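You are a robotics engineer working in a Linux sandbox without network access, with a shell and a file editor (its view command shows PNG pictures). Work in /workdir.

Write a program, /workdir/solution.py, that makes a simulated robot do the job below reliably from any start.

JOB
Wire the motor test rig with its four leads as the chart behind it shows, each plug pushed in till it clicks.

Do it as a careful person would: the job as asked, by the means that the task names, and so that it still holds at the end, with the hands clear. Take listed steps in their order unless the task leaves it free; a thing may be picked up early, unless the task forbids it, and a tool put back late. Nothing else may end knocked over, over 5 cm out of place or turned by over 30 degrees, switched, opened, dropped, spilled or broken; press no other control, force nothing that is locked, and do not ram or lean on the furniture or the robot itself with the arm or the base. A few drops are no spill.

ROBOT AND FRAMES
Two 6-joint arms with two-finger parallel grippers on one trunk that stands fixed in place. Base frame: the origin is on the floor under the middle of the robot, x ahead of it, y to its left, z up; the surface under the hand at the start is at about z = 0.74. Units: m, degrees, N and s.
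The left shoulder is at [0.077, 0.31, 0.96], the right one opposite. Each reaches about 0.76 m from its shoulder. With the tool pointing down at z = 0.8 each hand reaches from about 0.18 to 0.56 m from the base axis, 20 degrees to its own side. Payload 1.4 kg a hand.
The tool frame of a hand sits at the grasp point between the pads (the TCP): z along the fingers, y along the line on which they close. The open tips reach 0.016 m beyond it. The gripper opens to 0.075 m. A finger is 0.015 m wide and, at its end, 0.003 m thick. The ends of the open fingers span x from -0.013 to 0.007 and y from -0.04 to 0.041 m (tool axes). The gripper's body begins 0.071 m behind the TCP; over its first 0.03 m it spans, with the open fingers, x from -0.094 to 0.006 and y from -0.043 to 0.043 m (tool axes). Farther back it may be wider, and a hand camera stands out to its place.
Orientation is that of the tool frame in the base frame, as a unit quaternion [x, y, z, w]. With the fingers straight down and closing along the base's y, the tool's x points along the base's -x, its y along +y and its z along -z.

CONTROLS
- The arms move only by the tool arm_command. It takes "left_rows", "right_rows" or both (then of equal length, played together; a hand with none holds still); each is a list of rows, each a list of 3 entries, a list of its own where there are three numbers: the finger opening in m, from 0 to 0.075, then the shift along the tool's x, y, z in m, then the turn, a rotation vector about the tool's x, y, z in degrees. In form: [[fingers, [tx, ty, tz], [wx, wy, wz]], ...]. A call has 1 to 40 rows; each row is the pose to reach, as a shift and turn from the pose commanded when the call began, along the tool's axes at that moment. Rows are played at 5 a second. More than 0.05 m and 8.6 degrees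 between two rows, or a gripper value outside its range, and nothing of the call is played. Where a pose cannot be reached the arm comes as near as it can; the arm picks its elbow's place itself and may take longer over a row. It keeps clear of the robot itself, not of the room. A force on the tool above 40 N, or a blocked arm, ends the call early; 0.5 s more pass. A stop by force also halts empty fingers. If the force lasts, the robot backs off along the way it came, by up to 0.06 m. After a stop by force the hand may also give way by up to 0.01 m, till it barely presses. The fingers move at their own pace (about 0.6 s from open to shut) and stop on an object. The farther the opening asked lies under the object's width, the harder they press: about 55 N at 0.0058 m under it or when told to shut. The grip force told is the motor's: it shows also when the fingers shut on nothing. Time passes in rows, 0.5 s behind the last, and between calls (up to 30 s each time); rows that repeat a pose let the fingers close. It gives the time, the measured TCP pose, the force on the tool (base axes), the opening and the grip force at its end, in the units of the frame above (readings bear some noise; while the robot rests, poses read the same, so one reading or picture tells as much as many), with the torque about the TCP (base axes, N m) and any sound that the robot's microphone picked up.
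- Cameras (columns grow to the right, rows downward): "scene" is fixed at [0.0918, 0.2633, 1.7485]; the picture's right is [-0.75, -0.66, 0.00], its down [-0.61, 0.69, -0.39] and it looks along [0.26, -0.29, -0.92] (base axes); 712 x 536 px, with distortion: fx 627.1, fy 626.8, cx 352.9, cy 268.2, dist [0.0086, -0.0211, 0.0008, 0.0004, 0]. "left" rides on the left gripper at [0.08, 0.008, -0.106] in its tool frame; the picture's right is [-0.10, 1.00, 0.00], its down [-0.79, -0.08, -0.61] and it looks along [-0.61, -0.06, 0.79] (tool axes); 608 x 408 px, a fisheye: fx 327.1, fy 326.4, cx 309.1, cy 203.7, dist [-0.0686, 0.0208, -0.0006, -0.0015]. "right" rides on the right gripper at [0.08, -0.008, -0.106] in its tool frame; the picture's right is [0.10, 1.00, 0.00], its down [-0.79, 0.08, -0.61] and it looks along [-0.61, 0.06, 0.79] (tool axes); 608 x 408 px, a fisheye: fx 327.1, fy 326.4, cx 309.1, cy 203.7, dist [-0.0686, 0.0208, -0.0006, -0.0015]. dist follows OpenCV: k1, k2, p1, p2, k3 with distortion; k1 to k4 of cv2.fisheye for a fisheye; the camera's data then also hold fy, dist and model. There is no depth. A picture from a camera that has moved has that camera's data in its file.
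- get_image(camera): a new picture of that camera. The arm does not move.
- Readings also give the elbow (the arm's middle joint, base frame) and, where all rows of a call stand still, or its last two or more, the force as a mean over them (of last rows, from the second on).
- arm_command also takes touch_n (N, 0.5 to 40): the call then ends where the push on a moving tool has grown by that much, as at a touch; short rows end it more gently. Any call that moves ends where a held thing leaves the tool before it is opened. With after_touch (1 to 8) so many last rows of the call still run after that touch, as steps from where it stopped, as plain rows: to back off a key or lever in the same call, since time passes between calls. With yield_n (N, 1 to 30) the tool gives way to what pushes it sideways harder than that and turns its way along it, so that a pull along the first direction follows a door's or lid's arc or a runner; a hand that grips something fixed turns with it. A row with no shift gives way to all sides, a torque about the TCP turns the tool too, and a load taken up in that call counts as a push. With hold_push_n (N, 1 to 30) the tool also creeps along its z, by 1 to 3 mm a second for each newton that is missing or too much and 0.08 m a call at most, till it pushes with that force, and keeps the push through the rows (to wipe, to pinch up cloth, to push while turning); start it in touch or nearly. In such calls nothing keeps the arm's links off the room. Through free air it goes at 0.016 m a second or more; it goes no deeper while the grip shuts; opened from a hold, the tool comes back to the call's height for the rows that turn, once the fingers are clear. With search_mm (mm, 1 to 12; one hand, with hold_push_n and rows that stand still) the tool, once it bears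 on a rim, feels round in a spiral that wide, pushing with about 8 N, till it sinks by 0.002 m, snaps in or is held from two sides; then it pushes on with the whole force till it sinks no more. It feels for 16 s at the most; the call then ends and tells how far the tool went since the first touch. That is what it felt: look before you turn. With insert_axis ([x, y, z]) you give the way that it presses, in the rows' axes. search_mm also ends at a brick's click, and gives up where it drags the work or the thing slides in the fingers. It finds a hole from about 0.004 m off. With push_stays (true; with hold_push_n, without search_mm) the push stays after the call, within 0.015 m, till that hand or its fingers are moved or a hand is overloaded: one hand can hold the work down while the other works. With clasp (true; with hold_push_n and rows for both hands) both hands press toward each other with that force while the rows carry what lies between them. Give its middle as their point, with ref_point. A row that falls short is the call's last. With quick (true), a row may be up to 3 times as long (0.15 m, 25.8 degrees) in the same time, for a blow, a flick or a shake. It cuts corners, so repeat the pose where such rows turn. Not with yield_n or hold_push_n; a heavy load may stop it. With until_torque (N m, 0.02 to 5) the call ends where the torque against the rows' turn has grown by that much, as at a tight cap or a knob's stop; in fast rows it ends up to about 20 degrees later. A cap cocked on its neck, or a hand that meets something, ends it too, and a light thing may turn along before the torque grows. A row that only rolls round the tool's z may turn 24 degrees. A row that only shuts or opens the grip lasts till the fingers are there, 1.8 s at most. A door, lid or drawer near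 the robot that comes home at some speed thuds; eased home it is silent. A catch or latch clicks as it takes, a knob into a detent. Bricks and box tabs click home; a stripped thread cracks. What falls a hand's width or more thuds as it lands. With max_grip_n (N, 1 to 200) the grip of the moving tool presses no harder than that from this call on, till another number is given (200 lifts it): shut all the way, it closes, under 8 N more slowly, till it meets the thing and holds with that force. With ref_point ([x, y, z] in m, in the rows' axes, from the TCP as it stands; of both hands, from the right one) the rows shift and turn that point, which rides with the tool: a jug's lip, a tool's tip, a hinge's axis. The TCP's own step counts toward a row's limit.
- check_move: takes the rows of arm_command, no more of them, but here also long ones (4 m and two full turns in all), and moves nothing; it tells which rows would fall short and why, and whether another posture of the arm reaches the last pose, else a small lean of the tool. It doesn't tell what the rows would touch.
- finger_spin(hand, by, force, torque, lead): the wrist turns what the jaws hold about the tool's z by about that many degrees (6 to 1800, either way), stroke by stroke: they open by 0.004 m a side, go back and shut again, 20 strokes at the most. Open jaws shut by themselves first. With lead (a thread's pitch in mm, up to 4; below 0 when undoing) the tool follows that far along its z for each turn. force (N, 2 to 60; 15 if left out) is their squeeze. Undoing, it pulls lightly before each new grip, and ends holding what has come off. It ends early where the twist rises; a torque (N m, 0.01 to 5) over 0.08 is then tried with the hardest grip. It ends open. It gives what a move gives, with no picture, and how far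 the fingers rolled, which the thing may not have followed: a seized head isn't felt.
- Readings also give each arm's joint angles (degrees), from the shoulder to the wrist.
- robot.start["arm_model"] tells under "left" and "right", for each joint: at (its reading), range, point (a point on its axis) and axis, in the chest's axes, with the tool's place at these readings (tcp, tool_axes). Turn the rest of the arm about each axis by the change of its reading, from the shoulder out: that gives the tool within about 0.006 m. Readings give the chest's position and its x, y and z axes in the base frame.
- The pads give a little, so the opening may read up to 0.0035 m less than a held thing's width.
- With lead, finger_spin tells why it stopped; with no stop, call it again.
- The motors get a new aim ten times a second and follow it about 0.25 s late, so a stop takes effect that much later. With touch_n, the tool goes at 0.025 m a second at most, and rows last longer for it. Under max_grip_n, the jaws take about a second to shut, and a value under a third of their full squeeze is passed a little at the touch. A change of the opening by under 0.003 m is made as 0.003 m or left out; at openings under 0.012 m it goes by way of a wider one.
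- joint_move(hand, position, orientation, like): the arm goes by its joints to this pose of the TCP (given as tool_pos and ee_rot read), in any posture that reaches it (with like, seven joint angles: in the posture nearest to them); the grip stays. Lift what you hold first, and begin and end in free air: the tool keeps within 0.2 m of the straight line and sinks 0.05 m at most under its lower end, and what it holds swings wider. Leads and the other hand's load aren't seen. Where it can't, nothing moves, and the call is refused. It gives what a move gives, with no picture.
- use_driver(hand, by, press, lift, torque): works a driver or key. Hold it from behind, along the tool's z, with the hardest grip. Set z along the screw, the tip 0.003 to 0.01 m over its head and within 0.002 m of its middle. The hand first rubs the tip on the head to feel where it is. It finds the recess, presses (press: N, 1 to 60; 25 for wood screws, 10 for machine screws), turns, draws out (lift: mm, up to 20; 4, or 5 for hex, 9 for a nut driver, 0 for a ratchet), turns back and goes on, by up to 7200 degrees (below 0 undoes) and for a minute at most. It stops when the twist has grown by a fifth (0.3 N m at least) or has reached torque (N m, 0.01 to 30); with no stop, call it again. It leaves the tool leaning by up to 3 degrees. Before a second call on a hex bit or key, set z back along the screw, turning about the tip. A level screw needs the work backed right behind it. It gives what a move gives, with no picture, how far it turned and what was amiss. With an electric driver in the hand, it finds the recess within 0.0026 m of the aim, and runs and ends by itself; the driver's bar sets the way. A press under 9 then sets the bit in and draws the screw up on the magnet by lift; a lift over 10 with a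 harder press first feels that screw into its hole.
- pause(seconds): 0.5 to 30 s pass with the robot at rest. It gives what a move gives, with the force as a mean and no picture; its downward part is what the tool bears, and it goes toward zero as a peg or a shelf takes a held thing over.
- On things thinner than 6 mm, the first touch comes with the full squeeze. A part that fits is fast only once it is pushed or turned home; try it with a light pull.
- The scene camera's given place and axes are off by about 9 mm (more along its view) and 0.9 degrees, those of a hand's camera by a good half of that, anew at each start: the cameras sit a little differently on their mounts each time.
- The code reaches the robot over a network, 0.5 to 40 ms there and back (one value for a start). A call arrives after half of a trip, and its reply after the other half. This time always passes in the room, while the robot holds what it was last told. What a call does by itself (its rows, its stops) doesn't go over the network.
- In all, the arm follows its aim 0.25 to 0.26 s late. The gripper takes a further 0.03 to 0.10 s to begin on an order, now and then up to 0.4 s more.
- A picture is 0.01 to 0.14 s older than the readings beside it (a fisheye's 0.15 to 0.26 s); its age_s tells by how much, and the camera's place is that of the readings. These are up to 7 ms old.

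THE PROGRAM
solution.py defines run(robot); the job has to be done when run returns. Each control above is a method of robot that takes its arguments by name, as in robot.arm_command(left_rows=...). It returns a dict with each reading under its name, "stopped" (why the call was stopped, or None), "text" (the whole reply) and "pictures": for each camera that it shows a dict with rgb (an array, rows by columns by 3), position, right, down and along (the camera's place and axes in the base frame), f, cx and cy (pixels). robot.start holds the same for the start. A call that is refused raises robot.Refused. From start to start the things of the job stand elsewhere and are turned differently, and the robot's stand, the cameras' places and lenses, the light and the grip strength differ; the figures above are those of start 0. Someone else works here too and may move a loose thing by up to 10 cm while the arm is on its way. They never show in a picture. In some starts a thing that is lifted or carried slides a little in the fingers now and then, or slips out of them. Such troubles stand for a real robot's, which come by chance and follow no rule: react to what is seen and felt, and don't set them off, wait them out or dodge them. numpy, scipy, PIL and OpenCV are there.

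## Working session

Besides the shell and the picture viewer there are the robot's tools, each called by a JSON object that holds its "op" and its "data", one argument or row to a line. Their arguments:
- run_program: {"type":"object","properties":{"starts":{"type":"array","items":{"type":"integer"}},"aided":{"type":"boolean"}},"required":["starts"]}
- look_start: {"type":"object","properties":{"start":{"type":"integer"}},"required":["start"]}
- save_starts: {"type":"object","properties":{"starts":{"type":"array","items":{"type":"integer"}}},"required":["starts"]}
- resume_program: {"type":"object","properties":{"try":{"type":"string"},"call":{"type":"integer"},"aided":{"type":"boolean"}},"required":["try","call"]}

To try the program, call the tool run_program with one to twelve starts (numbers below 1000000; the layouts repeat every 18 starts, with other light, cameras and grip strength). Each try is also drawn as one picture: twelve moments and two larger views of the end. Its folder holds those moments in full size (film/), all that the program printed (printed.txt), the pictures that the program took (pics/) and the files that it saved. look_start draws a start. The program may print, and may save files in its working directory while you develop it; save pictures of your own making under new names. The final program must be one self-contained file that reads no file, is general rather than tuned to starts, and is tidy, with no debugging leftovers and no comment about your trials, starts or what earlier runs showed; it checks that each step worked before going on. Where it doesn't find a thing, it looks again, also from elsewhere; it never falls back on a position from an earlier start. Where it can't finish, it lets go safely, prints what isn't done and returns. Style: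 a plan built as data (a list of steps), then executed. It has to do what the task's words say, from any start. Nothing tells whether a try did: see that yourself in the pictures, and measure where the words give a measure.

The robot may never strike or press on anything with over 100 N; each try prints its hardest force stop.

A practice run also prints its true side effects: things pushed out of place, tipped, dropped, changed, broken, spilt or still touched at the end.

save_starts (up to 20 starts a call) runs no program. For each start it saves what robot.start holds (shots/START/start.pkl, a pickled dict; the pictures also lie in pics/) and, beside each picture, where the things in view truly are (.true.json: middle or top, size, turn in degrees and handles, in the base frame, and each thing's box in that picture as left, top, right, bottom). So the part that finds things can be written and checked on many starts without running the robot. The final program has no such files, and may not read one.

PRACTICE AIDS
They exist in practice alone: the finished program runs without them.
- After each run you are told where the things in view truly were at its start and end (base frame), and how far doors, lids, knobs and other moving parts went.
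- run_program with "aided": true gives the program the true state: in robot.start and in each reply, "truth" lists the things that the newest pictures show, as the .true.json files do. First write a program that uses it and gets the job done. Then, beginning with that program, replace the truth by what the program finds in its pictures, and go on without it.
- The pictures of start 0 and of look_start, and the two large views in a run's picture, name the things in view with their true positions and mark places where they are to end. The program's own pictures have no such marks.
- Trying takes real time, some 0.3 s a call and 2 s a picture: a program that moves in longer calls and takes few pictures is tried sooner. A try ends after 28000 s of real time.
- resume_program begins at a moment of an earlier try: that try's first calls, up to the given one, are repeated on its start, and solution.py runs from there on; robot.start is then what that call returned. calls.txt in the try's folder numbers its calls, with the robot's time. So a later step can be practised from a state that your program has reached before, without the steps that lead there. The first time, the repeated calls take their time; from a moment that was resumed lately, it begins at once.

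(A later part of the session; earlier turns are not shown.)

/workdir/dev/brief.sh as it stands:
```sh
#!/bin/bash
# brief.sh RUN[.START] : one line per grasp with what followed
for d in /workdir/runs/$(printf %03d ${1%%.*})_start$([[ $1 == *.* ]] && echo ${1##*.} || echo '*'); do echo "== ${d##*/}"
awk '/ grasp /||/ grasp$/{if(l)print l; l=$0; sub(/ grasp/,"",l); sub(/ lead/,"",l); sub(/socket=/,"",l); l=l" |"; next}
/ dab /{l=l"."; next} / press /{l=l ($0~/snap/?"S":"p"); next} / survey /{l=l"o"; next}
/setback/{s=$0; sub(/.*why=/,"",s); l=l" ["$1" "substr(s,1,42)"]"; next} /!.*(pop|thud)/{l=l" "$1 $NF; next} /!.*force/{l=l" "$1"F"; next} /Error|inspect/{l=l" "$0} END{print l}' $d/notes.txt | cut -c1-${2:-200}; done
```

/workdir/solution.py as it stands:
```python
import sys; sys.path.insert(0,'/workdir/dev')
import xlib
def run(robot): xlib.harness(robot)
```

{"op": "run_program", "data": {
  "starts": [126,127,128,129,131,132,135,138,140,141,142,143],
  "aided": true
}}

```text
start 126: the program ran to its end; ended at 533 s after 287 calls; force stops 0; side effects: none; picture: runs/047_start126/film.png
truly, at the start (base frame, m): red lead middle [0.333, 0.035, 0.743]; red lead plug middle [0.436, 0.068, 0.745], turned -87.0 degrees; red lead plug middle [0.438, 0.01, 0.745], turned -87.0 degrees; red lead middle [0.285, -0.237, 0.743]; red lead plug middle [0.392, -0.221, 0.745], turned -97.0 degrees; red lead plug middle [0.385, -0.279, 0.745], turned -97.0 degrees; blue lead middle [0.269, -0.138, 0.743]; blue lead plug middle [0.37, -0.094, 0.746], turned -82.0 degrees; blue lead plug middle [0.379, -0.152, 0.746], turned -82.0 degrees; black lead middle [0.272, 0.209, 0.743]; black lead plug middle [0.38, 0.202, 0.745], turned -110.0 degrees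; black lead plug middle [0.361, 0.147, 0.745], turned -109.0 degrees; arm board middle [0.397, -0.425, 0.748], turned -90.0 degrees; orange motor arm middle [0.3, -0.423, 0.771], turned -88.0 degrees; blue motor arm middle [0.365, -0.423, 0.771], turned -89.0 degrees; orange motor arm middle [0.429, -0.423, 0.771], turned -91.0 degrees
truly, at the end (base frame, m): red lead middle [0.377, 0.118, 0.768]; red lead plug middle [0.477, 0.185, 0.782], turned -90.0 degrees; red lead plug middle [0.477, 0.051, 0.782], turned -90.0 degrees; red lead middle [0.375, -0.052, 0.771]; red lead plug middle [0.477, 0.001, 0.782], turned -90.0 degrees; red lead plug middle [0.477, -0.104, 0.782], turned -90.0 degrees; blue lead middle [0.379, 0.03, 0.769]; blue lead plug middle [0.479, 0.11, 0.782], turned -90.0 degrees; blue lead plug middle [0.479, -0.054, 0.782], turned -90.0 degrees; black lead middle [0.374, -0.192, 0.77]; black lead plug middle [0.477, -0.154, 0.782], turned -90.0 degrees; black lead plug middle [0.477, -0.23, 0.782], turned -90.0 degrees; orange motor arm middle [0.3, -0.423, 0.771], turned -88.0 degrees; blue motor arm middle [0.365, -0.423, 0.771], turned -89.0 degrees; orange motor arm middle [0.429, -0.423, 0.771], turned -91.0 degrees; arm board middle [0.397, -0.425, 0.748], turned -90.0 degrees
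All eight plugs have clicked home.
seen in:8 calls 287 t 532 cpu 39 setbacks 0 dabs 14 snaps 8

start 127: the program ran to its end; ended at 533 s after 288 calls; force stops 0; side effects: none; picture: runs/047_start127/film.png
truly, at the start (base frame, m): red lead middle [0.337, -0.01, 0.746]; red lead plug middle [0.44, -0.012, 0.745], turned -106.0 degrees; red lead plug middle [0.438, -0.037, 0.745], turned -91.0 degrees; red lead middle [0.3, -0.347, 0.743]; red lead plug middle [0.388, -0.292, 0.745], turned -67.0 degrees; red lead plug middle [0.411, -0.345, 0.745], turned -67.0 degrees; blue lead middle [0.317, -0.149, 0.743]; blue lead plug middle [0.427, -0.15, 0.746], turned -105.0 degrees; blue lead plug middle [0.412, -0.206, 0.746], turned -105.0 degrees; black lead middle [0.327, 0.06, 0.746]; black lead plug middle [0.408, 0.127, 0.745], turned -65.0 degrees; black lead plug middle [0.423, 0.101, 0.746], turned -53.0 degrees; arm board middle [0.397, -0.475, 0.748], turned -90.0 degrees; orange motor arm middle [0.3, -0.473, 0.771], turned -88.0 degrees; blue motor arm middle [0.365, -0.473, 0.771], turned -89.0 degrees; orange motor arm middle [0.429, -0.473, 0.771], turned -91.0 degrees
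truly, at the end (base frame, m): red lead middle [0.377, 0.068, 0.769]; red lead plug middle [0.477, 0.135, 0.782], turned -90.0 degrees; red lead plug middle [0.477, 0.001, 0.782], turned -91.0 degrees; red lead middle [0.376, -0.093, 0.771]; red lead plug middle [0.477, -0.049, 0.782], turned -90.0 degrees; red lead plug middle [0.477, -0.154, 0.782], turned -90.0 degrees; blue lead middle [0.379, -0.02, 0.769]; blue lead plug middle [0.479, 0.06, 0.782], turned -90.0 degrees; blue lead plug middle [0.479, -0.104, 0.782], turned -90.0 degrees; black lead middle [0.374, -0.242, 0.77]; black lead plug middle [0.477, -0.204, 0.782], turned -90.0 degrees; black lead plug middle [0.477, -0.28, 0.782], turned -90.0 degrees; orange motor arm middle [0.3, -0.473, 0.771], turned -88.0 degrees; blue motor arm middle [0.365, -0.473, 0.771], turned -89.0 degrees; orange motor arm middle [0.429, -0.473, 0.771], turned -91.0 degrees; arm board middle [0.397, -0.475, 0.748], turned -90.0 degrees
All eight plugs have clicked home.
seen in:8 calls 288 t 534 cpu 40 setbacks 0 dabs 21 snaps 8

start 128: the program ran to its end; ended at 586 s after 322 calls; force stops 0; side effects: none; picture: runs/047_start128/film.png
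truly, at the start (base frame, m): red lead middle [0.271, 0.01, 0.743]; red lead plug middle [0.379, 0.015, 0.745], turned -102.0 degrees; red lead plug middle [0.368, -0.037, 0.745], turned -100.0 degrees; red lead middle [0.25, -0.212, 0.743]; red lead plug middle [0.356, -0.23, 0.745], turned -115.0 degrees; red lead plug middle [0.331, -0.283, 0.745], turned -115.0 degrees; blue lead middle [0.29, -0.077, 0.743]; blue lead plug middle [0.397, -0.107, 0.746], turned -119.0 degrees; blue lead plug middle [0.366, -0.156, 0.746], turned -122.0 degrees; black lead middle [0.315, 0.134, 0.743]; black lead plug middle [0.42, 0.159, 0.745], turned -92.0 degrees; black lead plug middle [0.418, 0.101, 0.745], turned -92.0 degrees; arm board middle [0.397, -0.475, 0.748], turned -90.0 degrees; orange motor arm middle [0.3, -0.473, 0.771], turned -88.0 degrees; blue motor arm middle [0.365, -0.473, 0.771], turned -89.0 degrees; orange motor arm middle [0.429, -0.473, 0.771], turned -91.0 degrees
truly, at the end (base frame, m): red lead middle [0.377, 0.068, 0.769]; red lead plug middle [0.477, 0.135, 0.782], turned -89.0 degrees; red lead plug middle [0.477, 0.001, 0.782], turned -90.0 degrees; red lead middle [0.375, -0.102, 0.771]; red lead plug middle [0.477, -0.049, 0.782], turned -90.0 degrees; red lead plug middle [0.477, -0.154, 0.782], turned -90.0 degrees; blue lead middle [0.379, -0.02, 0.77]; blue lead plug middle [0.479, 0.06, 0.782], turned -90.0 degrees; blue lead plug middle [0.479, -0.104, 0.782], turned -90.0 degrees; black lead middle [0.374, -0.242, 0.77]; black lead plug middle [0.477, -0.204, 0.782], turned -90.0 degrees; black lead plug middle [0.477, -0.28, 0.782], turned -90.0 degrees; orange motor arm middle [0.3, -0.473, 0.771], turned -88.0 degrees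; blue motor arm middle [0.365, -0.473, 0.771], turned -89.0 degrees; arm board middle [0.397, -0.475, 0.748], turned -90.0 degrees; orange motor arm middle [0.429, -0.473, 0.771], turned -91.0 degrees
All eight plugs have clicked home.
seen in:8 calls 322 t 586 cpu 50 setbacks 0 dabs 19 snaps 8

start 129: the program ran to its end; ended at 616 s after 337 calls; force stops 0; side effects: none; picture: runs/047_start129/film.png
truly, at the start (base frame, m): red lead middle [0.359, 0.077, 0.746]; red lead plug middle [0.432, 0.157, 0.745], turned -59.0 degrees; red lead plug middle [0.463, 0.108, 0.746], turned -58.0 degrees; red lead middle [0.363, -0.074, 0.743]; red lead plug middle [0.471, -0.078, 0.745], turned -107.0 degrees; red lead plug middle [0.454, -0.133, 0.745], turned -107.0 degrees; blue lead middle [0.361, 0.041, 0.743]; blue lead plug middle [0.473, 0.052, 0.746], turned -97.0 degrees; blue lead plug middle [0.46, -0.003, 0.746], turned -98.0 degrees; black lead middle [0.374, 0.216, 0.743]; black lead plug middle [0.467, 0.271, 0.745], turned -75.0 degrees; black lead plug middle [0.482, 0.215, 0.745], turned -75.0 degrees; orange motor arm middle [0.35, -0.323, 0.771], turned -88.0 degrees; arm board middle [0.447, -0.325, 0.748], turned -90.0 degrees; blue motor arm middle [0.415, -0.323, 0.771], turned -89.0 degrees; orange motor arm middle [0.479, -0.323, 0.771], turned -91.0 degrees
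truly, at the end (base frame, m): red lead middle [0.427, 0.218, 0.768]; red lead plug middle [0.527, 0.285, 0.782], turned -90.0 degrees; red lead plug middle [0.527, 0.151, 0.782], turned -90.0 degrees; red lead middle [0.425, 0.048, 0.772]; red lead plug middle [0.527, 0.101, 0.782], turned -90.0 degrees; red lead plug middle [0.527, -0.004, 0.782], turned -90.0 degrees; blue lead middle [0.429, 0.13, 0.769]; blue lead plug middle [0.529, 0.21, 0.782], turned -90.0 degrees; blue lead plug middle [0.529, 0.046, 0.782], turned -90.0 degrees; black lead middle [0.424, -0.092, 0.77]; black lead plug middle [0.527, -0.054, 0.782], turned -90.0 degrees; black lead plug middle [0.527, -0.13, 0.782], turned -90.0 degrees; orange motor arm middle [0.35, -0.323, 0.771], turned -88.0 degrees; blue motor arm middle [0.415, -0.323, 0.771], turned -89.0 degrees; orange motor arm middle [0.479, -0.323, 0.771], turned -91.0 degrees; arm board middle [0.447, -0.325, 0.748], turned -90.0 degrees
All eight plugs have clicked home.
seen in:8 calls 337 t 616 cpu 47 setbacks 0 dabs 19 snaps 8

start 131: the program ran to its end; ended at 620 s after 348 calls; force stops 0; side effects: none; picture: runs/047_start131/film.png
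truly, at the start (base frame, m): red lead middle [0.292, -0.01, 0.745]; red lead plug middle [0.374, 0.062, 0.745], turned -64.0 degrees; red lead plug middle [0.398, 0.009, 0.746], turned -63.0 degrees; red lead middle [0.321, -0.177, 0.743]; red lead plug middle [0.426, -0.153, 0.745], turned -93.0 degrees; red lead plug middle [0.423, -0.211, 0.745], turned -93.0 degrees; blue lead middle [0.294, -0.075, 0.743]; blue lead plug middle [0.402, -0.051, 0.746], turned -93.0 degrees; blue lead plug middle [0.399, -0.109, 0.746], turned -93.0 degrees; black lead middle [0.311, 0.2, 0.743]; black lead plug middle [0.418, 0.212, 0.745], turned -99.0 degrees; black lead plug middle [0.409, 0.155, 0.745], turned -99.0 degrees; orange motor arm middle [0.3, -0.423, 0.771], turned -88.0 degrees; arm board middle [0.397, -0.425, 0.748], turned -90.0 degrees; blue motor arm middle [0.365, -0.423, 0.771], turned -89.0 degrees; orange motor arm middle [0.429, -0.423, 0.771], turned -91.0 degrees
truly, at the end (base frame, m): red lead middle [0.377, 0.117, 0.769]; red lead plug middle [0.477, 0.185, 0.782], turned -89.0 degrees; red lead plug middle [0.477, 0.051, 0.782], turned -90.0 degrees; red lead middle [0.375, -0.052, 0.769]; red lead plug middle [0.477, 0.001, 0.782], turned -90.0 degrees; red lead plug middle [0.477, -0.104, 0.782], turned -90.0 degrees; blue lead middle [0.379, 0.031, 0.769]; blue lead plug middle [0.479, 0.11, 0.782], turned -90.0 degrees; blue lead plug middle [0.479, -0.054, 0.782], turned -90.0 degrees; black lead middle [0.374, -0.192, 0.77]; black lead plug middle [0.477, -0.154, 0.782], turned -90.0 degrees; black lead plug middle [0.477, -0.23, 0.782], turned -90.0 degrees; orange motor arm middle [0.3, -0.423, 0.771], turned -88.0 degrees;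 blue motor arm middle [0.365, -0.423, 0.771], turned -89.0 degrees; orange motor arm middle [0.429, -0.423, 0.771], turned -91.0 degrees; arm board middle [0.397, -0.425, 0.748], turned -90.0 degrees
All eight plugs have clicked home.
seen in:8 calls 348 t 620 cpu 46 setbacks 0 dabs 27 snaps 8

start 132: the program ran to its end; ended at 581 s after 314 calls; force stops 0; side effects: none; picture: runs/047_start132/film.png
truly, at the start (base frame, m): red lead middle [0.317, 0.033, 0.743]; red lead plug middle [0.421, 0.064, 0.745], turned -89.0 degrees; red lead plug middle [0.422, 0.006, 0.745], turned -89.0 degrees; red lead middle [0.315, -0.234, 0.743]; red lead plug middle [0.422, -0.217, 0.745], turned -96.0 degrees; red lead plug middle [0.416, -0.275, 0.745], turned -96.0 degrees; blue lead middle [0.292, -0.096, 0.743]; blue lead plug middle [0.402, -0.08, 0.746], turned -97.0 degrees; blue lead plug middle [0.395, -0.138, 0.746], turned -97.0 degrees; black lead middle [0.296, 0.121, 0.743]; black lead plug middle [0.383, 0.187, 0.745], turned -69.0 degrees; black lead plug middle [0.404, 0.133, 0.745], turned -68.0 degrees; arm board middle [0.397, -0.425, 0.748], turned -90.0 degrees; orange motor arm middle [0.3, -0.423, 0.771], turned -88.0 degrees; blue motor arm middle [0.365, -0.423, 0.771], turned -89.0 degrees; orange motor arm middle [0.429, -0.423, 0.771], turned -91.0 degrees
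truly, at the end (base frame, m): red lead middle [0.377, 0.118, 0.768]; red lead plug middle [0.477, 0.185, 0.782], turned -90.0 degrees; red lead plug middle [0.477, 0.051, 0.782], turned -90.0 degrees; red lead middle [0.375, -0.052, 0.771]; red lead plug middle [0.477, 0.001, 0.782], turned -90.0 degrees; red lead plug middle [0.477, -0.104, 0.782], turned -90.0 degrees; blue lead middle [0.379, 0.03, 0.769]; blue lead plug middle [0.479, 0.11, 0.782], turned -90.0 degrees; blue lead plug middle [0.479, -0.054, 0.782], turned -90.0 degrees; black lead middle [0.374, -0.192, 0.77]; black lead plug middle [0.477, -0.154, 0.782], turned -90.0 degrees; black lead plug middle [0.477, -0.23, 0.782], turned -90.0 degrees; orange motor arm middle [0.3, -0.423, 0.771], turned -88.0 degrees; blue motor arm middle [0.365, -0.423, 0.771], turned -89.0 degrees; orange motor arm middle [0.429, -0.423, 0.771], turned -91.0 degrees; arm board middle [0.397, -0.425, 0.748], turned -90.0 degrees
Setback: the right arm was stopped
All eight plugs have clicked home.
seen in:8 calls 314 t 581 cpu 40 setbacks 1 dabs 20 snaps 8

start 135: the program ran to its end; ended at 539 s after 302 calls; force stops 0; side effects: none; picture: runs/047_start135/film.png
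truly, at the start (base frame, m): red lead middle [0.288, -0.011, 0.743]; red lead plug middle [0.382, 0.044, 0.745], turned -76.0 degrees; red lead plug middle [0.396, -0.012, 0.745], turned -75.0 degrees; red lead middle [0.28, -0.143, 0.745]; red lead plug middle [0.387, -0.161, 0.746], turned -115.0 degrees; red lead plug middle [0.36, -0.217, 0.745], turned -117.0 degrees; blue lead middle [0.307, -0.11, 0.743]; blue lead plug middle [0.405, -0.059, 0.746], turned -77.0 degrees; blue lead plug middle [0.418, -0.116, 0.746], turned -80.0 degrees; black lead middle [0.271, 0.136, 0.743]; black lead plug middle [0.361, 0.196, 0.745], turned -72.0 degrees; black lead plug middle [0.379, 0.141, 0.745], turned -72.0 degrees; arm board middle [0.397, -0.425, 0.748], turned -90.0 degrees; orange motor arm middle [0.3, -0.423, 0.771], turned -88.0 degrees; blue motor arm middle [0.365, -0.423, 0.771], turned -89.0 degrees; orange motor arm middle [0.429, -0.423, 0.771], turned -91.0 degrees
truly, at the end (base frame, m): red lead middle [0.377, 0.118, 0.768]; red lead plug middle [0.477, 0.185, 0.782], turned -90.0 degrees; red lead plug middle [0.477, 0.051, 0.782], turned -90.0 degrees; red lead middle [0.375, -0.052, 0.772]; red lead plug middle [0.477, 0.001, 0.782], turned -90.0 degrees; red lead plug middle [0.477, -0.104, 0.782], turned -90.0 degrees; blue lead middle [0.38, 0.03, 0.769]; blue lead plug middle [0.479, 0.11, 0.782], turned -90.0 degrees; blue lead plug middle [0.479, -0.054, 0.782], turned -90.0 degrees; black lead middle [0.374, -0.192, 0.77]; black lead plug middle [0.477, -0.154, 0.782], turned -90.0 degrees; black lead plug middle [0.477, -0.23, 0.782], turned -90.0 degrees; orange motor arm middle [0.3, -0.423, 0.771], turned -88.0 degrees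; blue motor arm middle [0.365, -0.423, 0.771], turned -89.0 degrees; orange motor arm middle [0.429, -0.423, 0.771], turned -91.0 degrees; arm board middle [0.397, -0.425, 0.748], turned -90.0 degrees
All eight plugs have clicked home.
seen in:8 calls 302 t 539 cpu 45 setbacks 0 dabs 15 snaps 8

start 138: the program ran to its end; ended at 510 s after 276 calls; force stops 0; side effects: none; picture: runs/047_start138/film.png
truly, at the start (base frame, m): red lead middle [0.304, -0.005, 0.743]; red lead plug middle [0.397, 0.048, 0.745], turned -75.0 degrees; red lead plug middle [0.411, -0.004, 0.745], turned -74.0 degrees; red lead middle [0.263, -0.217, 0.743]; red lead plug middle [0.369, -0.194, 0.745], turned -93.0 degrees; red lead plug middle [0.366, -0.251, 0.745], turned -93.0 degrees; blue lead middle [0.333, -0.088, 0.743]; blue lead plug middle [0.438, -0.052, 0.746], turned -81.0 degrees; blue lead plug middle [0.441, -0.109, 0.746], turned -88.0 degrees; black lead middle [0.302, 0.156, 0.743]; black lead plug middle [0.408, 0.176, 0.745], turned -95.0 degrees; black lead plug middle [0.403, 0.118, 0.745], turned -95.0 degrees; arm board middle [0.397, -0.425, 0.748], turned -90.0 degrees; orange motor arm middle [0.3, -0.423, 0.771], turned -88.0 degrees; blue motor arm middle [0.365, -0.423, 0.771], turned -89.0 degrees; orange motor arm middle [0.429, -0.423, 0.771], turned -91.0 degrees
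truly, at the end (base frame, m): red lead middle [0.377, 0.118, 0.769]; red lead plug middle [0.477, 0.185, 0.782], turned -89.0 degrees; red lead plug middle [0.477, 0.051, 0.782], turned -90.0 degrees; red lead middle [0.375, -0.052, 0.77]; red lead plug middle [0.477, 0.001, 0.782], turned -90.0 degrees; red lead plug middle [0.477, -0.104, 0.782], turned -90.0 degrees; blue lead middle [0.379, 0.03, 0.769]; blue lead plug middle [0.479, 0.11, 0.782], turned -90.0 degrees; blue lead plug middle [0.479, -0.054, 0.782], turned -90.0 degrees; black lead middle [0.374, -0.192, 0.77]; black lead plug middle [0.477, -0.154, 0.782], turned -90.0 degrees; black lead plug middle [0.477, -0.23, 0.782], turned -90.0 degrees; orange motor arm middle [0.3, -0.423, 0.771], turned -88.0 degrees; blue motor arm middle [0.365, -0.423, 0.771], turned -89.0 degrees; orange motor arm middle [0.429, -0.423, 0.771], turned -91.0 degrees; arm board middle [0.397, -0.425, 0.748], turned -90.0 degrees
All eight plugs have clicked home.
seen in:8 calls 276 t 510 cpu 44 setbacks 0 dabs 13 snaps 8

start 140: the program ran to its end; ended at 585 s after 313 calls; force stops 0; side effects: none; picture: runs/047_start140/film.png
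truly, at the start (base frame, m): red lead middle [0.305, 0.035, 0.743]; red lead plug middle [0.411, 0.058, 0.745], turned -93.0 degrees; red lead plug middle [0.408, 0.0, 0.745], turned -93.0 degrees; red lead middle [0.285, -0.252, 0.743]; red lead plug middle [0.354, -0.169, 0.745], turned -55.0 degrees; red lead plug middle [0.387, -0.216, 0.745], turned -55.0 degrees; blue lead middle [0.319, -0.124, 0.743]; blue lead plug middle [0.419, -0.077, 0.746], turned -80.0 degrees; blue lead plug middle [0.429, -0.134, 0.746], turned -80.0 degrees; black lead middle [0.328, 0.19, 0.743]; black lead plug middle [0.428, 0.23, 0.745], turned -84.0 degrees; black lead plug middle [0.434, 0.173, 0.745], turned -84.0 degrees; arm board middle [0.397, -0.425, 0.748], turned -90.0 degrees; orange motor arm middle [0.3, -0.423, 0.771], turned -88.0 degrees; blue motor arm middle [0.365, -0.423, 0.771], turned -89.0 degrees; orange motor arm middle [0.429, -0.423, 0.771], turned -91.0 degrees
truly, at the end (base frame, m): red lead middle [0.377, 0.118, 0.768]; red lead plug middle [0.477, 0.185, 0.782], turned -90.0 degrees; red lead plug middle [0.477, 0.051, 0.782], turned -90.0 degrees; red lead middle [0.375, -0.053, 0.77]; red lead plug middle [0.477, 0.001, 0.782], turned -90.0 degrees; red lead plug middle [0.477, -0.104, 0.782], turned -90.0 degrees; blue lead middle [0.379, 0.03, 0.769]; blue lead plug middle [0.479, 0.11, 0.782], turned -90.0 degrees; blue lead plug middle [0.479, -0.054, 0.782], turned -90.0 degrees; black lead middle [0.374, -0.192, 0.77]; black lead plug middle [0.477, -0.154, 0.782], turned -90.0 degrees; black lead plug middle [0.477, -0.23, 0.782], turned -90.0 degrees; orange motor arm middle [0.3, -0.423, 0.771], turned -88.0 degrees; blue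 motor arm middle [0.365, -0.423, 0.771], turned -89.0 degrees; orange motor arm middle [0.429, -0.423, 0.771], turned -91.0 degrees; arm board middle [0.397, -0.425, 0.748], turned -90.0 degrees
All eight plugs have clicked home.
seen in:8 calls 313 t 585 cpu 51 setbacks 0 dabs 14 snaps 8

start 141: the program ran to its end; ended at 533 s after 286 calls; force stops 0; side effects: none; picture: runs/047_start141/film.png
truly, at the start (base frame, m): red lead middle [0.293, 0.036, 0.743]; red lead plug middle [0.402, 0.041, 0.745], turned -103.0 degrees; red lead plug middle [0.387, -0.015, 0.745], turned -102.0 degrees; red lead middle [0.311, -0.257, 0.743]; red lead plug middle [0.409, -0.211, 0.745], turned -80.0 degrees; red lead plug middle [0.419, -0.268, 0.745], turned -80.0 degrees; blue lead middle [0.312, -0.074, 0.743]; blue lead plug middle [0.422, -0.089, 0.746], turned -113.0 degrees; blue lead plug middle [0.399, -0.142, 0.746], turned -113.0 degrees; black lead middle [0.295, 0.139, 0.743]; black lead plug middle [0.383, 0.2, 0.745], turned -72.0 degrees; black lead plug middle [0.404, 0.146, 0.745], turned -71.0 degrees; arm board middle [0.397, -0.425, 0.748], turned -90.0 degrees; orange motor arm middle [0.3, -0.423, 0.771], turned -88.0 degrees; blue motor arm middle [0.365, -0.423, 0.771], turned -89.0 degrees; orange motor arm middle [0.429, -0.423, 0.771], turned -91.0 degrees
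truly, at the end (base frame, m): red lead middle [0.377, 0.118, 0.769]; red lead plug middle [0.477, 0.185, 0.782], turned -90.0 degrees; red lead plug middle [0.477, 0.051, 0.782], turned -90.0 degrees; red lead middle [0.375, -0.052, 0.771]; red lead plug middle [0.477, 0.001, 0.782], turned -90.0 degrees; red lead plug middle [0.477, -0.104, 0.782], turned -90.0 degrees; blue lead middle [0.379, 0.03, 0.769]; blue lead plug middle [0.479, 0.11, 0.782], turned -90.0 degrees; blue lead plug middle [0.479, -0.054, 0.782], turned -90.0 degrees; black lead middle [0.374, -0.192, 0.77]; black lead plug middle [0.477, -0.154, 0.782], turned -90.0 degrees; black lead plug middle [0.477, -0.23, 0.782], turned -90.0 degrees; orange motor arm middle [0.3, -0.423, 0.771], turned -88.0 degrees; blue motor arm middle [0.365, -0.423, 0.771], turned -89.0 degrees; orange motor arm middle [0.429, -0.423, 0.771], turned -91.0 degrees; arm board middle [0.397, -0.425, 0.748], turned -90.0 degrees
All eight plugs have clicked home.
seen in:8 calls 286 t 533 cpu 38 setbacks 0 dabs 17 snaps 8

start 142: the program ran to its end; ended at 657 s after 346 calls; force stops 1, the hardest at 40 N; side effects: none; picture: runs/047_start142/film.png
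truly, at the start (base frame, m): red lead middle [0.352, 0.115, 0.743]; red lead plug middle [0.457, 0.144, 0.745], turned -91.0 degrees; red lead plug middle [0.456, 0.086, 0.745], turned -90.0 degrees; red lead middle [0.307, -0.072, 0.745]; red lead plug middle [0.415, -0.081, 0.746], turned -110.0 degrees; red lead plug middle [0.393, -0.138, 0.745], turned -112.0 degrees; blue lead middle [0.337, -0.043, 0.743]; blue lead plug middle [0.421, 0.03, 0.746], turned -64.0 degrees; blue lead plug middle [0.446, -0.022, 0.746], turned -64.0 degrees; black lead middle [0.376, 0.265, 0.743]; black lead plug middle [0.479, 0.301, 0.745], turned -87.0 degrees; black lead plug middle [0.482, 0.243, 0.745], turned -86.0 degrees; orange motor arm middle [0.35, -0.323, 0.771], turned -88.0 degrees; blue motor arm middle [0.415, -0.323, 0.771], turned -89.0 degrees; orange motor arm middle [0.479, -0.323, 0.771], turned -91.0 degrees; arm board middle [0.447, -0.325, 0.748], turned -90.0 degrees
truly, at the end (base frame, m): red lead middle [0.427, 0.218, 0.768]; red lead plug middle [0.527, 0.285, 0.782], turned -90.0 degrees; red lead plug middle [0.527, 0.151, 0.782], turned -90.0 degrees; red lead middle [0.425, 0.048, 0.77]; red lead plug middle [0.527, 0.101, 0.782], turned -90.0 degrees; red lead plug middle [0.527, -0.004, 0.782], turned -90.0 degrees; blue lead middle [0.429, 0.13, 0.769]; blue lead plug middle [0.529, 0.21, 0.782], turned -90.0 degrees; blue lead plug middle [0.529, 0.046, 0.782], turned -90.0 degrees; black lead middle [0.424, -0.092, 0.769]; black lead plug middle [0.527, -0.054, 0.782], turned -90.0 degrees; black lead plug middle [0.527, -0.13, 0.782], turned -90.0 degrees; orange motor arm middle [0.35, -0.323, 0.771], turned -88.0 degrees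; blue motor arm middle [0.415, -0.323, 0.771], turned -89.0 degrees; orange motor arm middle [0.479, -0.323, 0.771], turned -91.0 degrees; arm board middle [0.447, -0.325, 0.748], turned -90.0 degrees
Setback: something keeps the fingers from getting down beside the plug
Setback: something keeps the fingers from getting down beside the plug
All eight plugs have clicked home.
seen in:8 calls 346 t 657 cpu 59 setbacks 2 dabs 18 snaps 8

start 143: the program ran to its end; ended at 569 s after 325 calls; force stops 0; side effects: none; picture: runs/047_start143/film.png
truly, at the start (base frame, m): red lead middle [0.294, -0.001, 0.743]; red lead plug middle [0.396, 0.034, 0.745], turned -87.0 degrees; red lead plug middle [0.4, -0.024, 0.745], turned -87.0 degrees; red lead middle [0.311, -0.227, 0.743]; red lead plug middle [0.402, -0.168, 0.745], turned -72.0 degrees; red lead plug middle [0.419, -0.223, 0.745], turned -72.0 degrees; blue lead middle [0.31, -0.093, 0.743]; blue lead plug middle [0.417, -0.063, 0.746], turned -89.0 degrees; blue lead plug middle [0.418, -0.121, 0.746], turned -89.0 degrees; black lead middle [0.287, 0.224, 0.743]; black lead plug middle [0.395, 0.219, 0.745], turned -108.0 degrees; black lead plug middle [0.376, 0.164, 0.745], turned -108.0 degrees; arm board middle [0.397, -0.425, 0.748], turned -90.0 degrees; orange motor arm middle [0.3, -0.423, 0.771], turned -88.0 degrees; blue motor arm middle [0.365, -0.423, 0.771], turned -89.0 degrees; orange motor arm middle [0.429, -0.423, 0.771], turned -91.0 degrees
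truly, at the end (base frame, m): red lead middle [0.377, 0.118, 0.769]; red lead plug middle [0.477, 0.185, 0.782], turned -90.0 degrees; red lead plug middle [0.477, 0.051, 0.782], turned -90.0 degrees; red lead middle [0.375, -0.052, 0.769]; red lead plug middle [0.477, 0.001, 0.782], turned -90.0 degrees; red lead plug middle [0.477, -0.104, 0.782], turned -90.0 degrees; blue lead middle [0.379, 0.03, 0.769]; blue lead plug middle [0.479, 0.11, 0.782], turned -90.0 degrees; blue lead plug middle [0.479, -0.054, 0.782], turned -90.0 degrees; black lead middle [0.374, -0.192, 0.77]; black lead plug middle [0.477, -0.154, 0.782], turned -90.0 degrees; black lead plug middle [0.477, -0.23, 0.782], turned -90.0 degrees; orange motor arm middle [0.3, -0.423, 0.771], turned -88.0 degrees; blue motor arm middle [0.365, -0.423, 0.771], turned -89.0 degrees; orange motor arm middle [0.429, -0.423, 0.771], turned -91.0 degrees; arm board middle [0.397, -0.425, 0.748], turned -90.0 degrees
All eight plugs have clicked home.
seen in:8 calls 325 t 569 cpu 45 setbacks 0 dabs 23 snaps 8
```

```bash
cd /workdir/dev && ./brief.sh 47.142 | cut -c1-170 | tail -80
```

```text
== 047_start142
oo
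8 power right at(-133,-219,-22) H0/-15 op41 as0 enNone c0.93 to(-83,-233,-13) room |o
25 power right at(-72,-150,-2) H25/-20 op41 as0 enNone c0.91 to(-72,-168,-1) room |oo
44 motor left at(-45,167,3) H44/-24 op41 as0 enNone c0.93 STAND IN |....pS !71Fpo
77 motor right at(-105,-46,62) H38/-24 op41 as0 enNone c1.09 DRIVER MOTOR |.pSpo
105 supply left at(-69,67,1) H38/-24 op41 as0 enNone c0.05 SUPPLY OUT |..pSpo
132 supply left at(-83,58,-52) H32/-23 op41 as0 enNone c0.12 METER IN |..pSpo
161 signal left at(-92,-84,10) H38/-24 op25 as0 en8 c1.09 THROTTLE OUT | [178 something keeps the fingers from getting d]o
183 signal left at(-89,-84,27) H38/-24 op32 as0 en20 c1.15 THROTTLE OUT | [199 something keeps the fingers from getting d]o
204 signal left at(-101,-57,20) H32/-23 op32 as0 enNone c0.13 THROTTLE OUT |.pSpo
235 signal left at(-85,-72,-57) H38/-24 op32 as0 enNone c0.12 DRIVER SIGNAL |....pSpo
268 power left at(-71,-165,-9) H38/-24 op41 as0 en-8 c0.19 LOOP METER OUT |.pSpo
301 power left at(-99,-186,-64) H38/-24 op34 as0 en-4 c0.15 LOOP DRIVER POWER |...pSpoooooo 345 inspect gaps=0.2 0.2 -0.1 -0.1 -1.1 -1.5 -0.0 -0.5
```

```bash
cd /workdir/dev && wc -l p[0-9]*.py && cat build.py && cat brief.sh
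```

```text
   183 p0_head.py
    35 p1_rigdata.py
   130 p2_rig.py
   145 p3_solids.py
   291 p4_plugs.py
    60 p5_kin.py
    10 p5_zconsts.py
   277 p6_arm.py
   180 p7_table.py
   251 p8_grasps.py
   536 p9_job.py
  2098 total
import glob,re,ast,sys
DOC='''"""Wire the motor test rig with its four leads, as its chart shows.

The hand cameras place themselves by the rig's lettering and find the plugs by their colours and outlines. Each plug is
taken by its sides, measured in the fingers, led into its socket and pushed till it clicks. All sockets are looked at
again at the end.
"""
'''
parts=[open(f).read().strip('\n') for f in sorted(glob.glob('/workdir/dev/p[0-9]*.py'))]
s=DOC+'\n\n\n'.join(parts)+'\n'
s=''.join(l for l in s.splitlines(True) if not l.lstrip().startswith('note('))
s=re.sub(r'(\w+) = (.*)  # only for notes\n',r'\2\n',s)
s=re.sub(r'\n{4,}','\n\n\n',s)
ast.parse(s)
out=sys.argv[1] if len(sys.argv)>1 else '/workdir/solution.py'
open(out,'w').write(s)
print(len(s.splitlines()),'lines; longest',max(map(len,s.splitlines())))
#!/bin/bash
# brief.sh RUN[.START] : one line per grasp with what followed
for d in /workdir/runs/$(printf %03d ${1%%.*})_start$([[ $1 == *.* ]] && echo ${1##*.} || echo '*'); do echo "== ${d##*/}"
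awk '/ grasp /||/ grasp$/{if(l)print l; l=$0; sub(/ grasp/,"",l); sub(/ lead/,"",l); sub(/socket=/,"",l); l=l" |"; next}
/ dab /{l=l"."; next} / press /{l=l ($0~/snap/?"S":"p"); next} / survey /{l=l"o"; next}
/setback/{s=$0; sub(/.*why=/,"",s); l=l" ["$1" "substr(s,1,42)"]"; next} /!.*(pop|thud)/{l=l" "$1 $NF; next} /!.*force/{l=l" "$1"F"; next} /Error|inspect/{l=l" "$0} END{print l}' $d/notes.txt | cut -c1-${2:-200}; done
```

```bash
cd /workdir/dev && awk '$1>=44 && $1<=78' /workdir/runs/047_start142/notes.txt | cut -c1-220; echo; awk '$1>=160 && $1<=206' /workdir/runs/047_start142/notes.txt | cut -c1-220
```

```text
44 survey m13 mot(-48,225,3) mot(-45,167,3) pow(-79,-231,-4) pow(-72,-165,-1) sig(-84,-94,26) sig(-109,-41,25) sup(-69,8,-0) sup(-68,66,-1)
44 grasp motor lead left at(-45,167,3) H44/-24 op41 as0 enNone c0.93 socket=STAND IN
46 lying m12 moved[ 0.8 -0.2  0.9] [ 0.2  0.5 -0.6] tool[ 0.   1.3 -0.6] [-5.3  3.7 68.6] T[ 0.3 -0.2 -0.7] -0 90 sh0.99
49 lying m7 moved[-0.3 -0.3 -0.5] [ 0.3  0.1 -0.1] tool[0.2 0.2 0.6] [ 0.   0.6 14.8] T[ 0.6  0.  -0.9] -1 90 sh0.99
51 lying m7 moved[-0.1  0.3 -0.1] [-0.1  0.   0.1] tool[-0.2 -0.3  0.2] [ 0.4 -1.   0.2] T[ 0.5  0.1 -0.7] -1 90 sh0.91
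52 grip opening=0.0198
56 held m15 share=0.922 hidden=0 moved[ 0.6 -0.3 -0. ] [-0.5 -0.   1.1] T[ 1.4 -0.1 -0.8] 1 89
58 dry at[0.8 0.9 0.2] [-15.1   1.9  -5.3]
60 dab at[ 0.1  0.  -0.1] [ 0.9 -0.2  3. ] offset[0. 0.] miss[-0.2  3. ] m13 T[ 1.9  0.3 -1.3] 1 89
62 dab at[-0.2  0.  -0.1] [ 1.4 -1.7  2.6] offset[0. 0.] miss[-1.7  2.6] m13 T[ 1.4 -0.2 -0.7] 1 89
64 dab at[-0.3 -0.2 -0.2] [ 1.6 -0.9  0.5] offset[0. 0.] miss[-0.9  0.5] m12 T[ 1.6  0.6 -0.8] -0 89
66 dab at[-0.3 -0.1 -0.5] [ 1.7 -0.3  0.5] offset[0. 0.] miss[-0.3  0.6] m12 T[ 1.7  0.2 -0.8] 1 89
68 press force=[15, 0, 0] heard= [-0.1  0.  -0.3] [-4.1  0.1  0.4] m12 T[ 1.9  0.6 -0.9] 1 89
70 press force=[26, 0, 0] heard=snap [-0.2 -0.1 -0.1] [2.  0.3 0.2] m11 T[ 2.   0.7 -1.1] -0 89
72 press force=[26, 0, 0] heard= [ 0.3  0.2 -0.1] [2.4 0.4 0.3] m11 T[ 2.4  0.8 -1. ] -0 89
77 survey m14 mot(-105,-46,62) pow(-73,-167,-2) sig(-84,-94,24) sig(-93,-79,11) sup(-70,5,0) sup(-69,67,2)
77 grasp motor lead right at(-105,-46,62) H38/-24 op41 as0 enNone c1.09 socket=DRIVER MOTOR

161 survey m12 pow(-80,-232,-5) pow(-71,-166,-1) sig(-84,-94,25) sig(-92,-84,10)
161 grasp signal lead left at(-92,-84,10) H38/-24 op25 as0 en8 c1.09 socket=THROTTLE OUT
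164 lying m6 moved[ 0.5 -0.4 -1.2] [ 0.2 -0.4 -0.1] tool[0.8 1.4 1.5] [-2.7  6.7 60.9] T[-0.3  0.2 -0.3] -0 90 sh0.93
169 lying m5 moved[ 0.6 -0.3 -0. ] [ 0.7  0.2 -0.4] tool[-0.1  0.3  0.5] [ 1.5  1.6 12.4] T[ 0.4  0.4 -0.7] -0 90 sh0.70
171 lying m8 moved[-0.6 -0.   0. ] [-0.2  0.   0.1] tool[-1.3 -1.9  0.2] [ 6.4 -7.4 10.7] T[ 0.2  0.4 -0.6] -0 90 sh0.90
174 lying m7 moved[2.8 0.6 0.7] [ 0.1 -0.9  0. ] tool[-2.4 -1.9 -1.1] [ 3.8 -6.9 10.3] T[ 0.3  0.4 -0.6] 0 90 sh0.78
177 lying m7 moved[-0.5 -0.4 -0.5] [ 0.1  0.3 -0.1] tool[-2.6 -1.5  0.5] [ 2.4 -6.1  8.6] T[ 0.4 -0.2 -0.7] -1 90 sh0.62
178 setback why=something keeps the fingers from getting down beside the plug
183 survey m11 pow(-80,-232,-5) pow(-73,-166,-2) sig(-89,-84,27) sig(-94,-70,15)
183 grasp signal lead left at(-89,-84,27) H38/-24 op32 as0 en20 c1.15 socket=THROTTLE OUT
186 lying m8 moved[-1.1 -0.   1. ] [ 0.1  0.7 -0.8] tool[ 0.   0.3 -0.8] [-4.2  1.2 70.6] T[ 0.6  0.7 -1.2] -1 90 sh0.97
190 lying m3 moved[-0.5 -0.8  0.2] [ 0.5 -0.1 -0.1] tool[-0.2  0.3 -0.1] [ 1.5  1.7 11.4] T[ 1.1  0.6 -1.4] -1 90 sh0.97
192 lying m4 moved[-0.6 -0.5  0.4] [ 0.1 -0.1  0.1] tool[ 0.1 -0.6 -0.6] [ 2.1 -0.5 10.9] T[ 1.2  0.5 -1.3] -0 90 sh0.96
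195 lying m4 moved[-0.1 -0.  -0.1] [ 0.1 -0.   0.1] tool[-0.5 -1.   0.3] [ 2.3 -1.4 11.1] T[ 1.3  0.5 -1.3] -0 90 sh1.00
198 lying m3 moved[-0.1  0.2  0.2] [ 0.1 -0.7  0.4] tool[-0.3 -0.5 -1.3] [-5.4 -3.7 -0.1] T[ 0.4  0.7 -0.9] 1 90 sh0.76
199 setback why=something keeps the fingers from getting down beside the plug
204 survey m14 pow(-79,-232,-6) pow(-72,-166,-2) sig(-88,-85,28) sig(-101,-57,20)
204 grasp signal lead left at(-101,-57,20) H32/-23 op32 as0 enNone c0.13 socket=THROTTLE OUT
```

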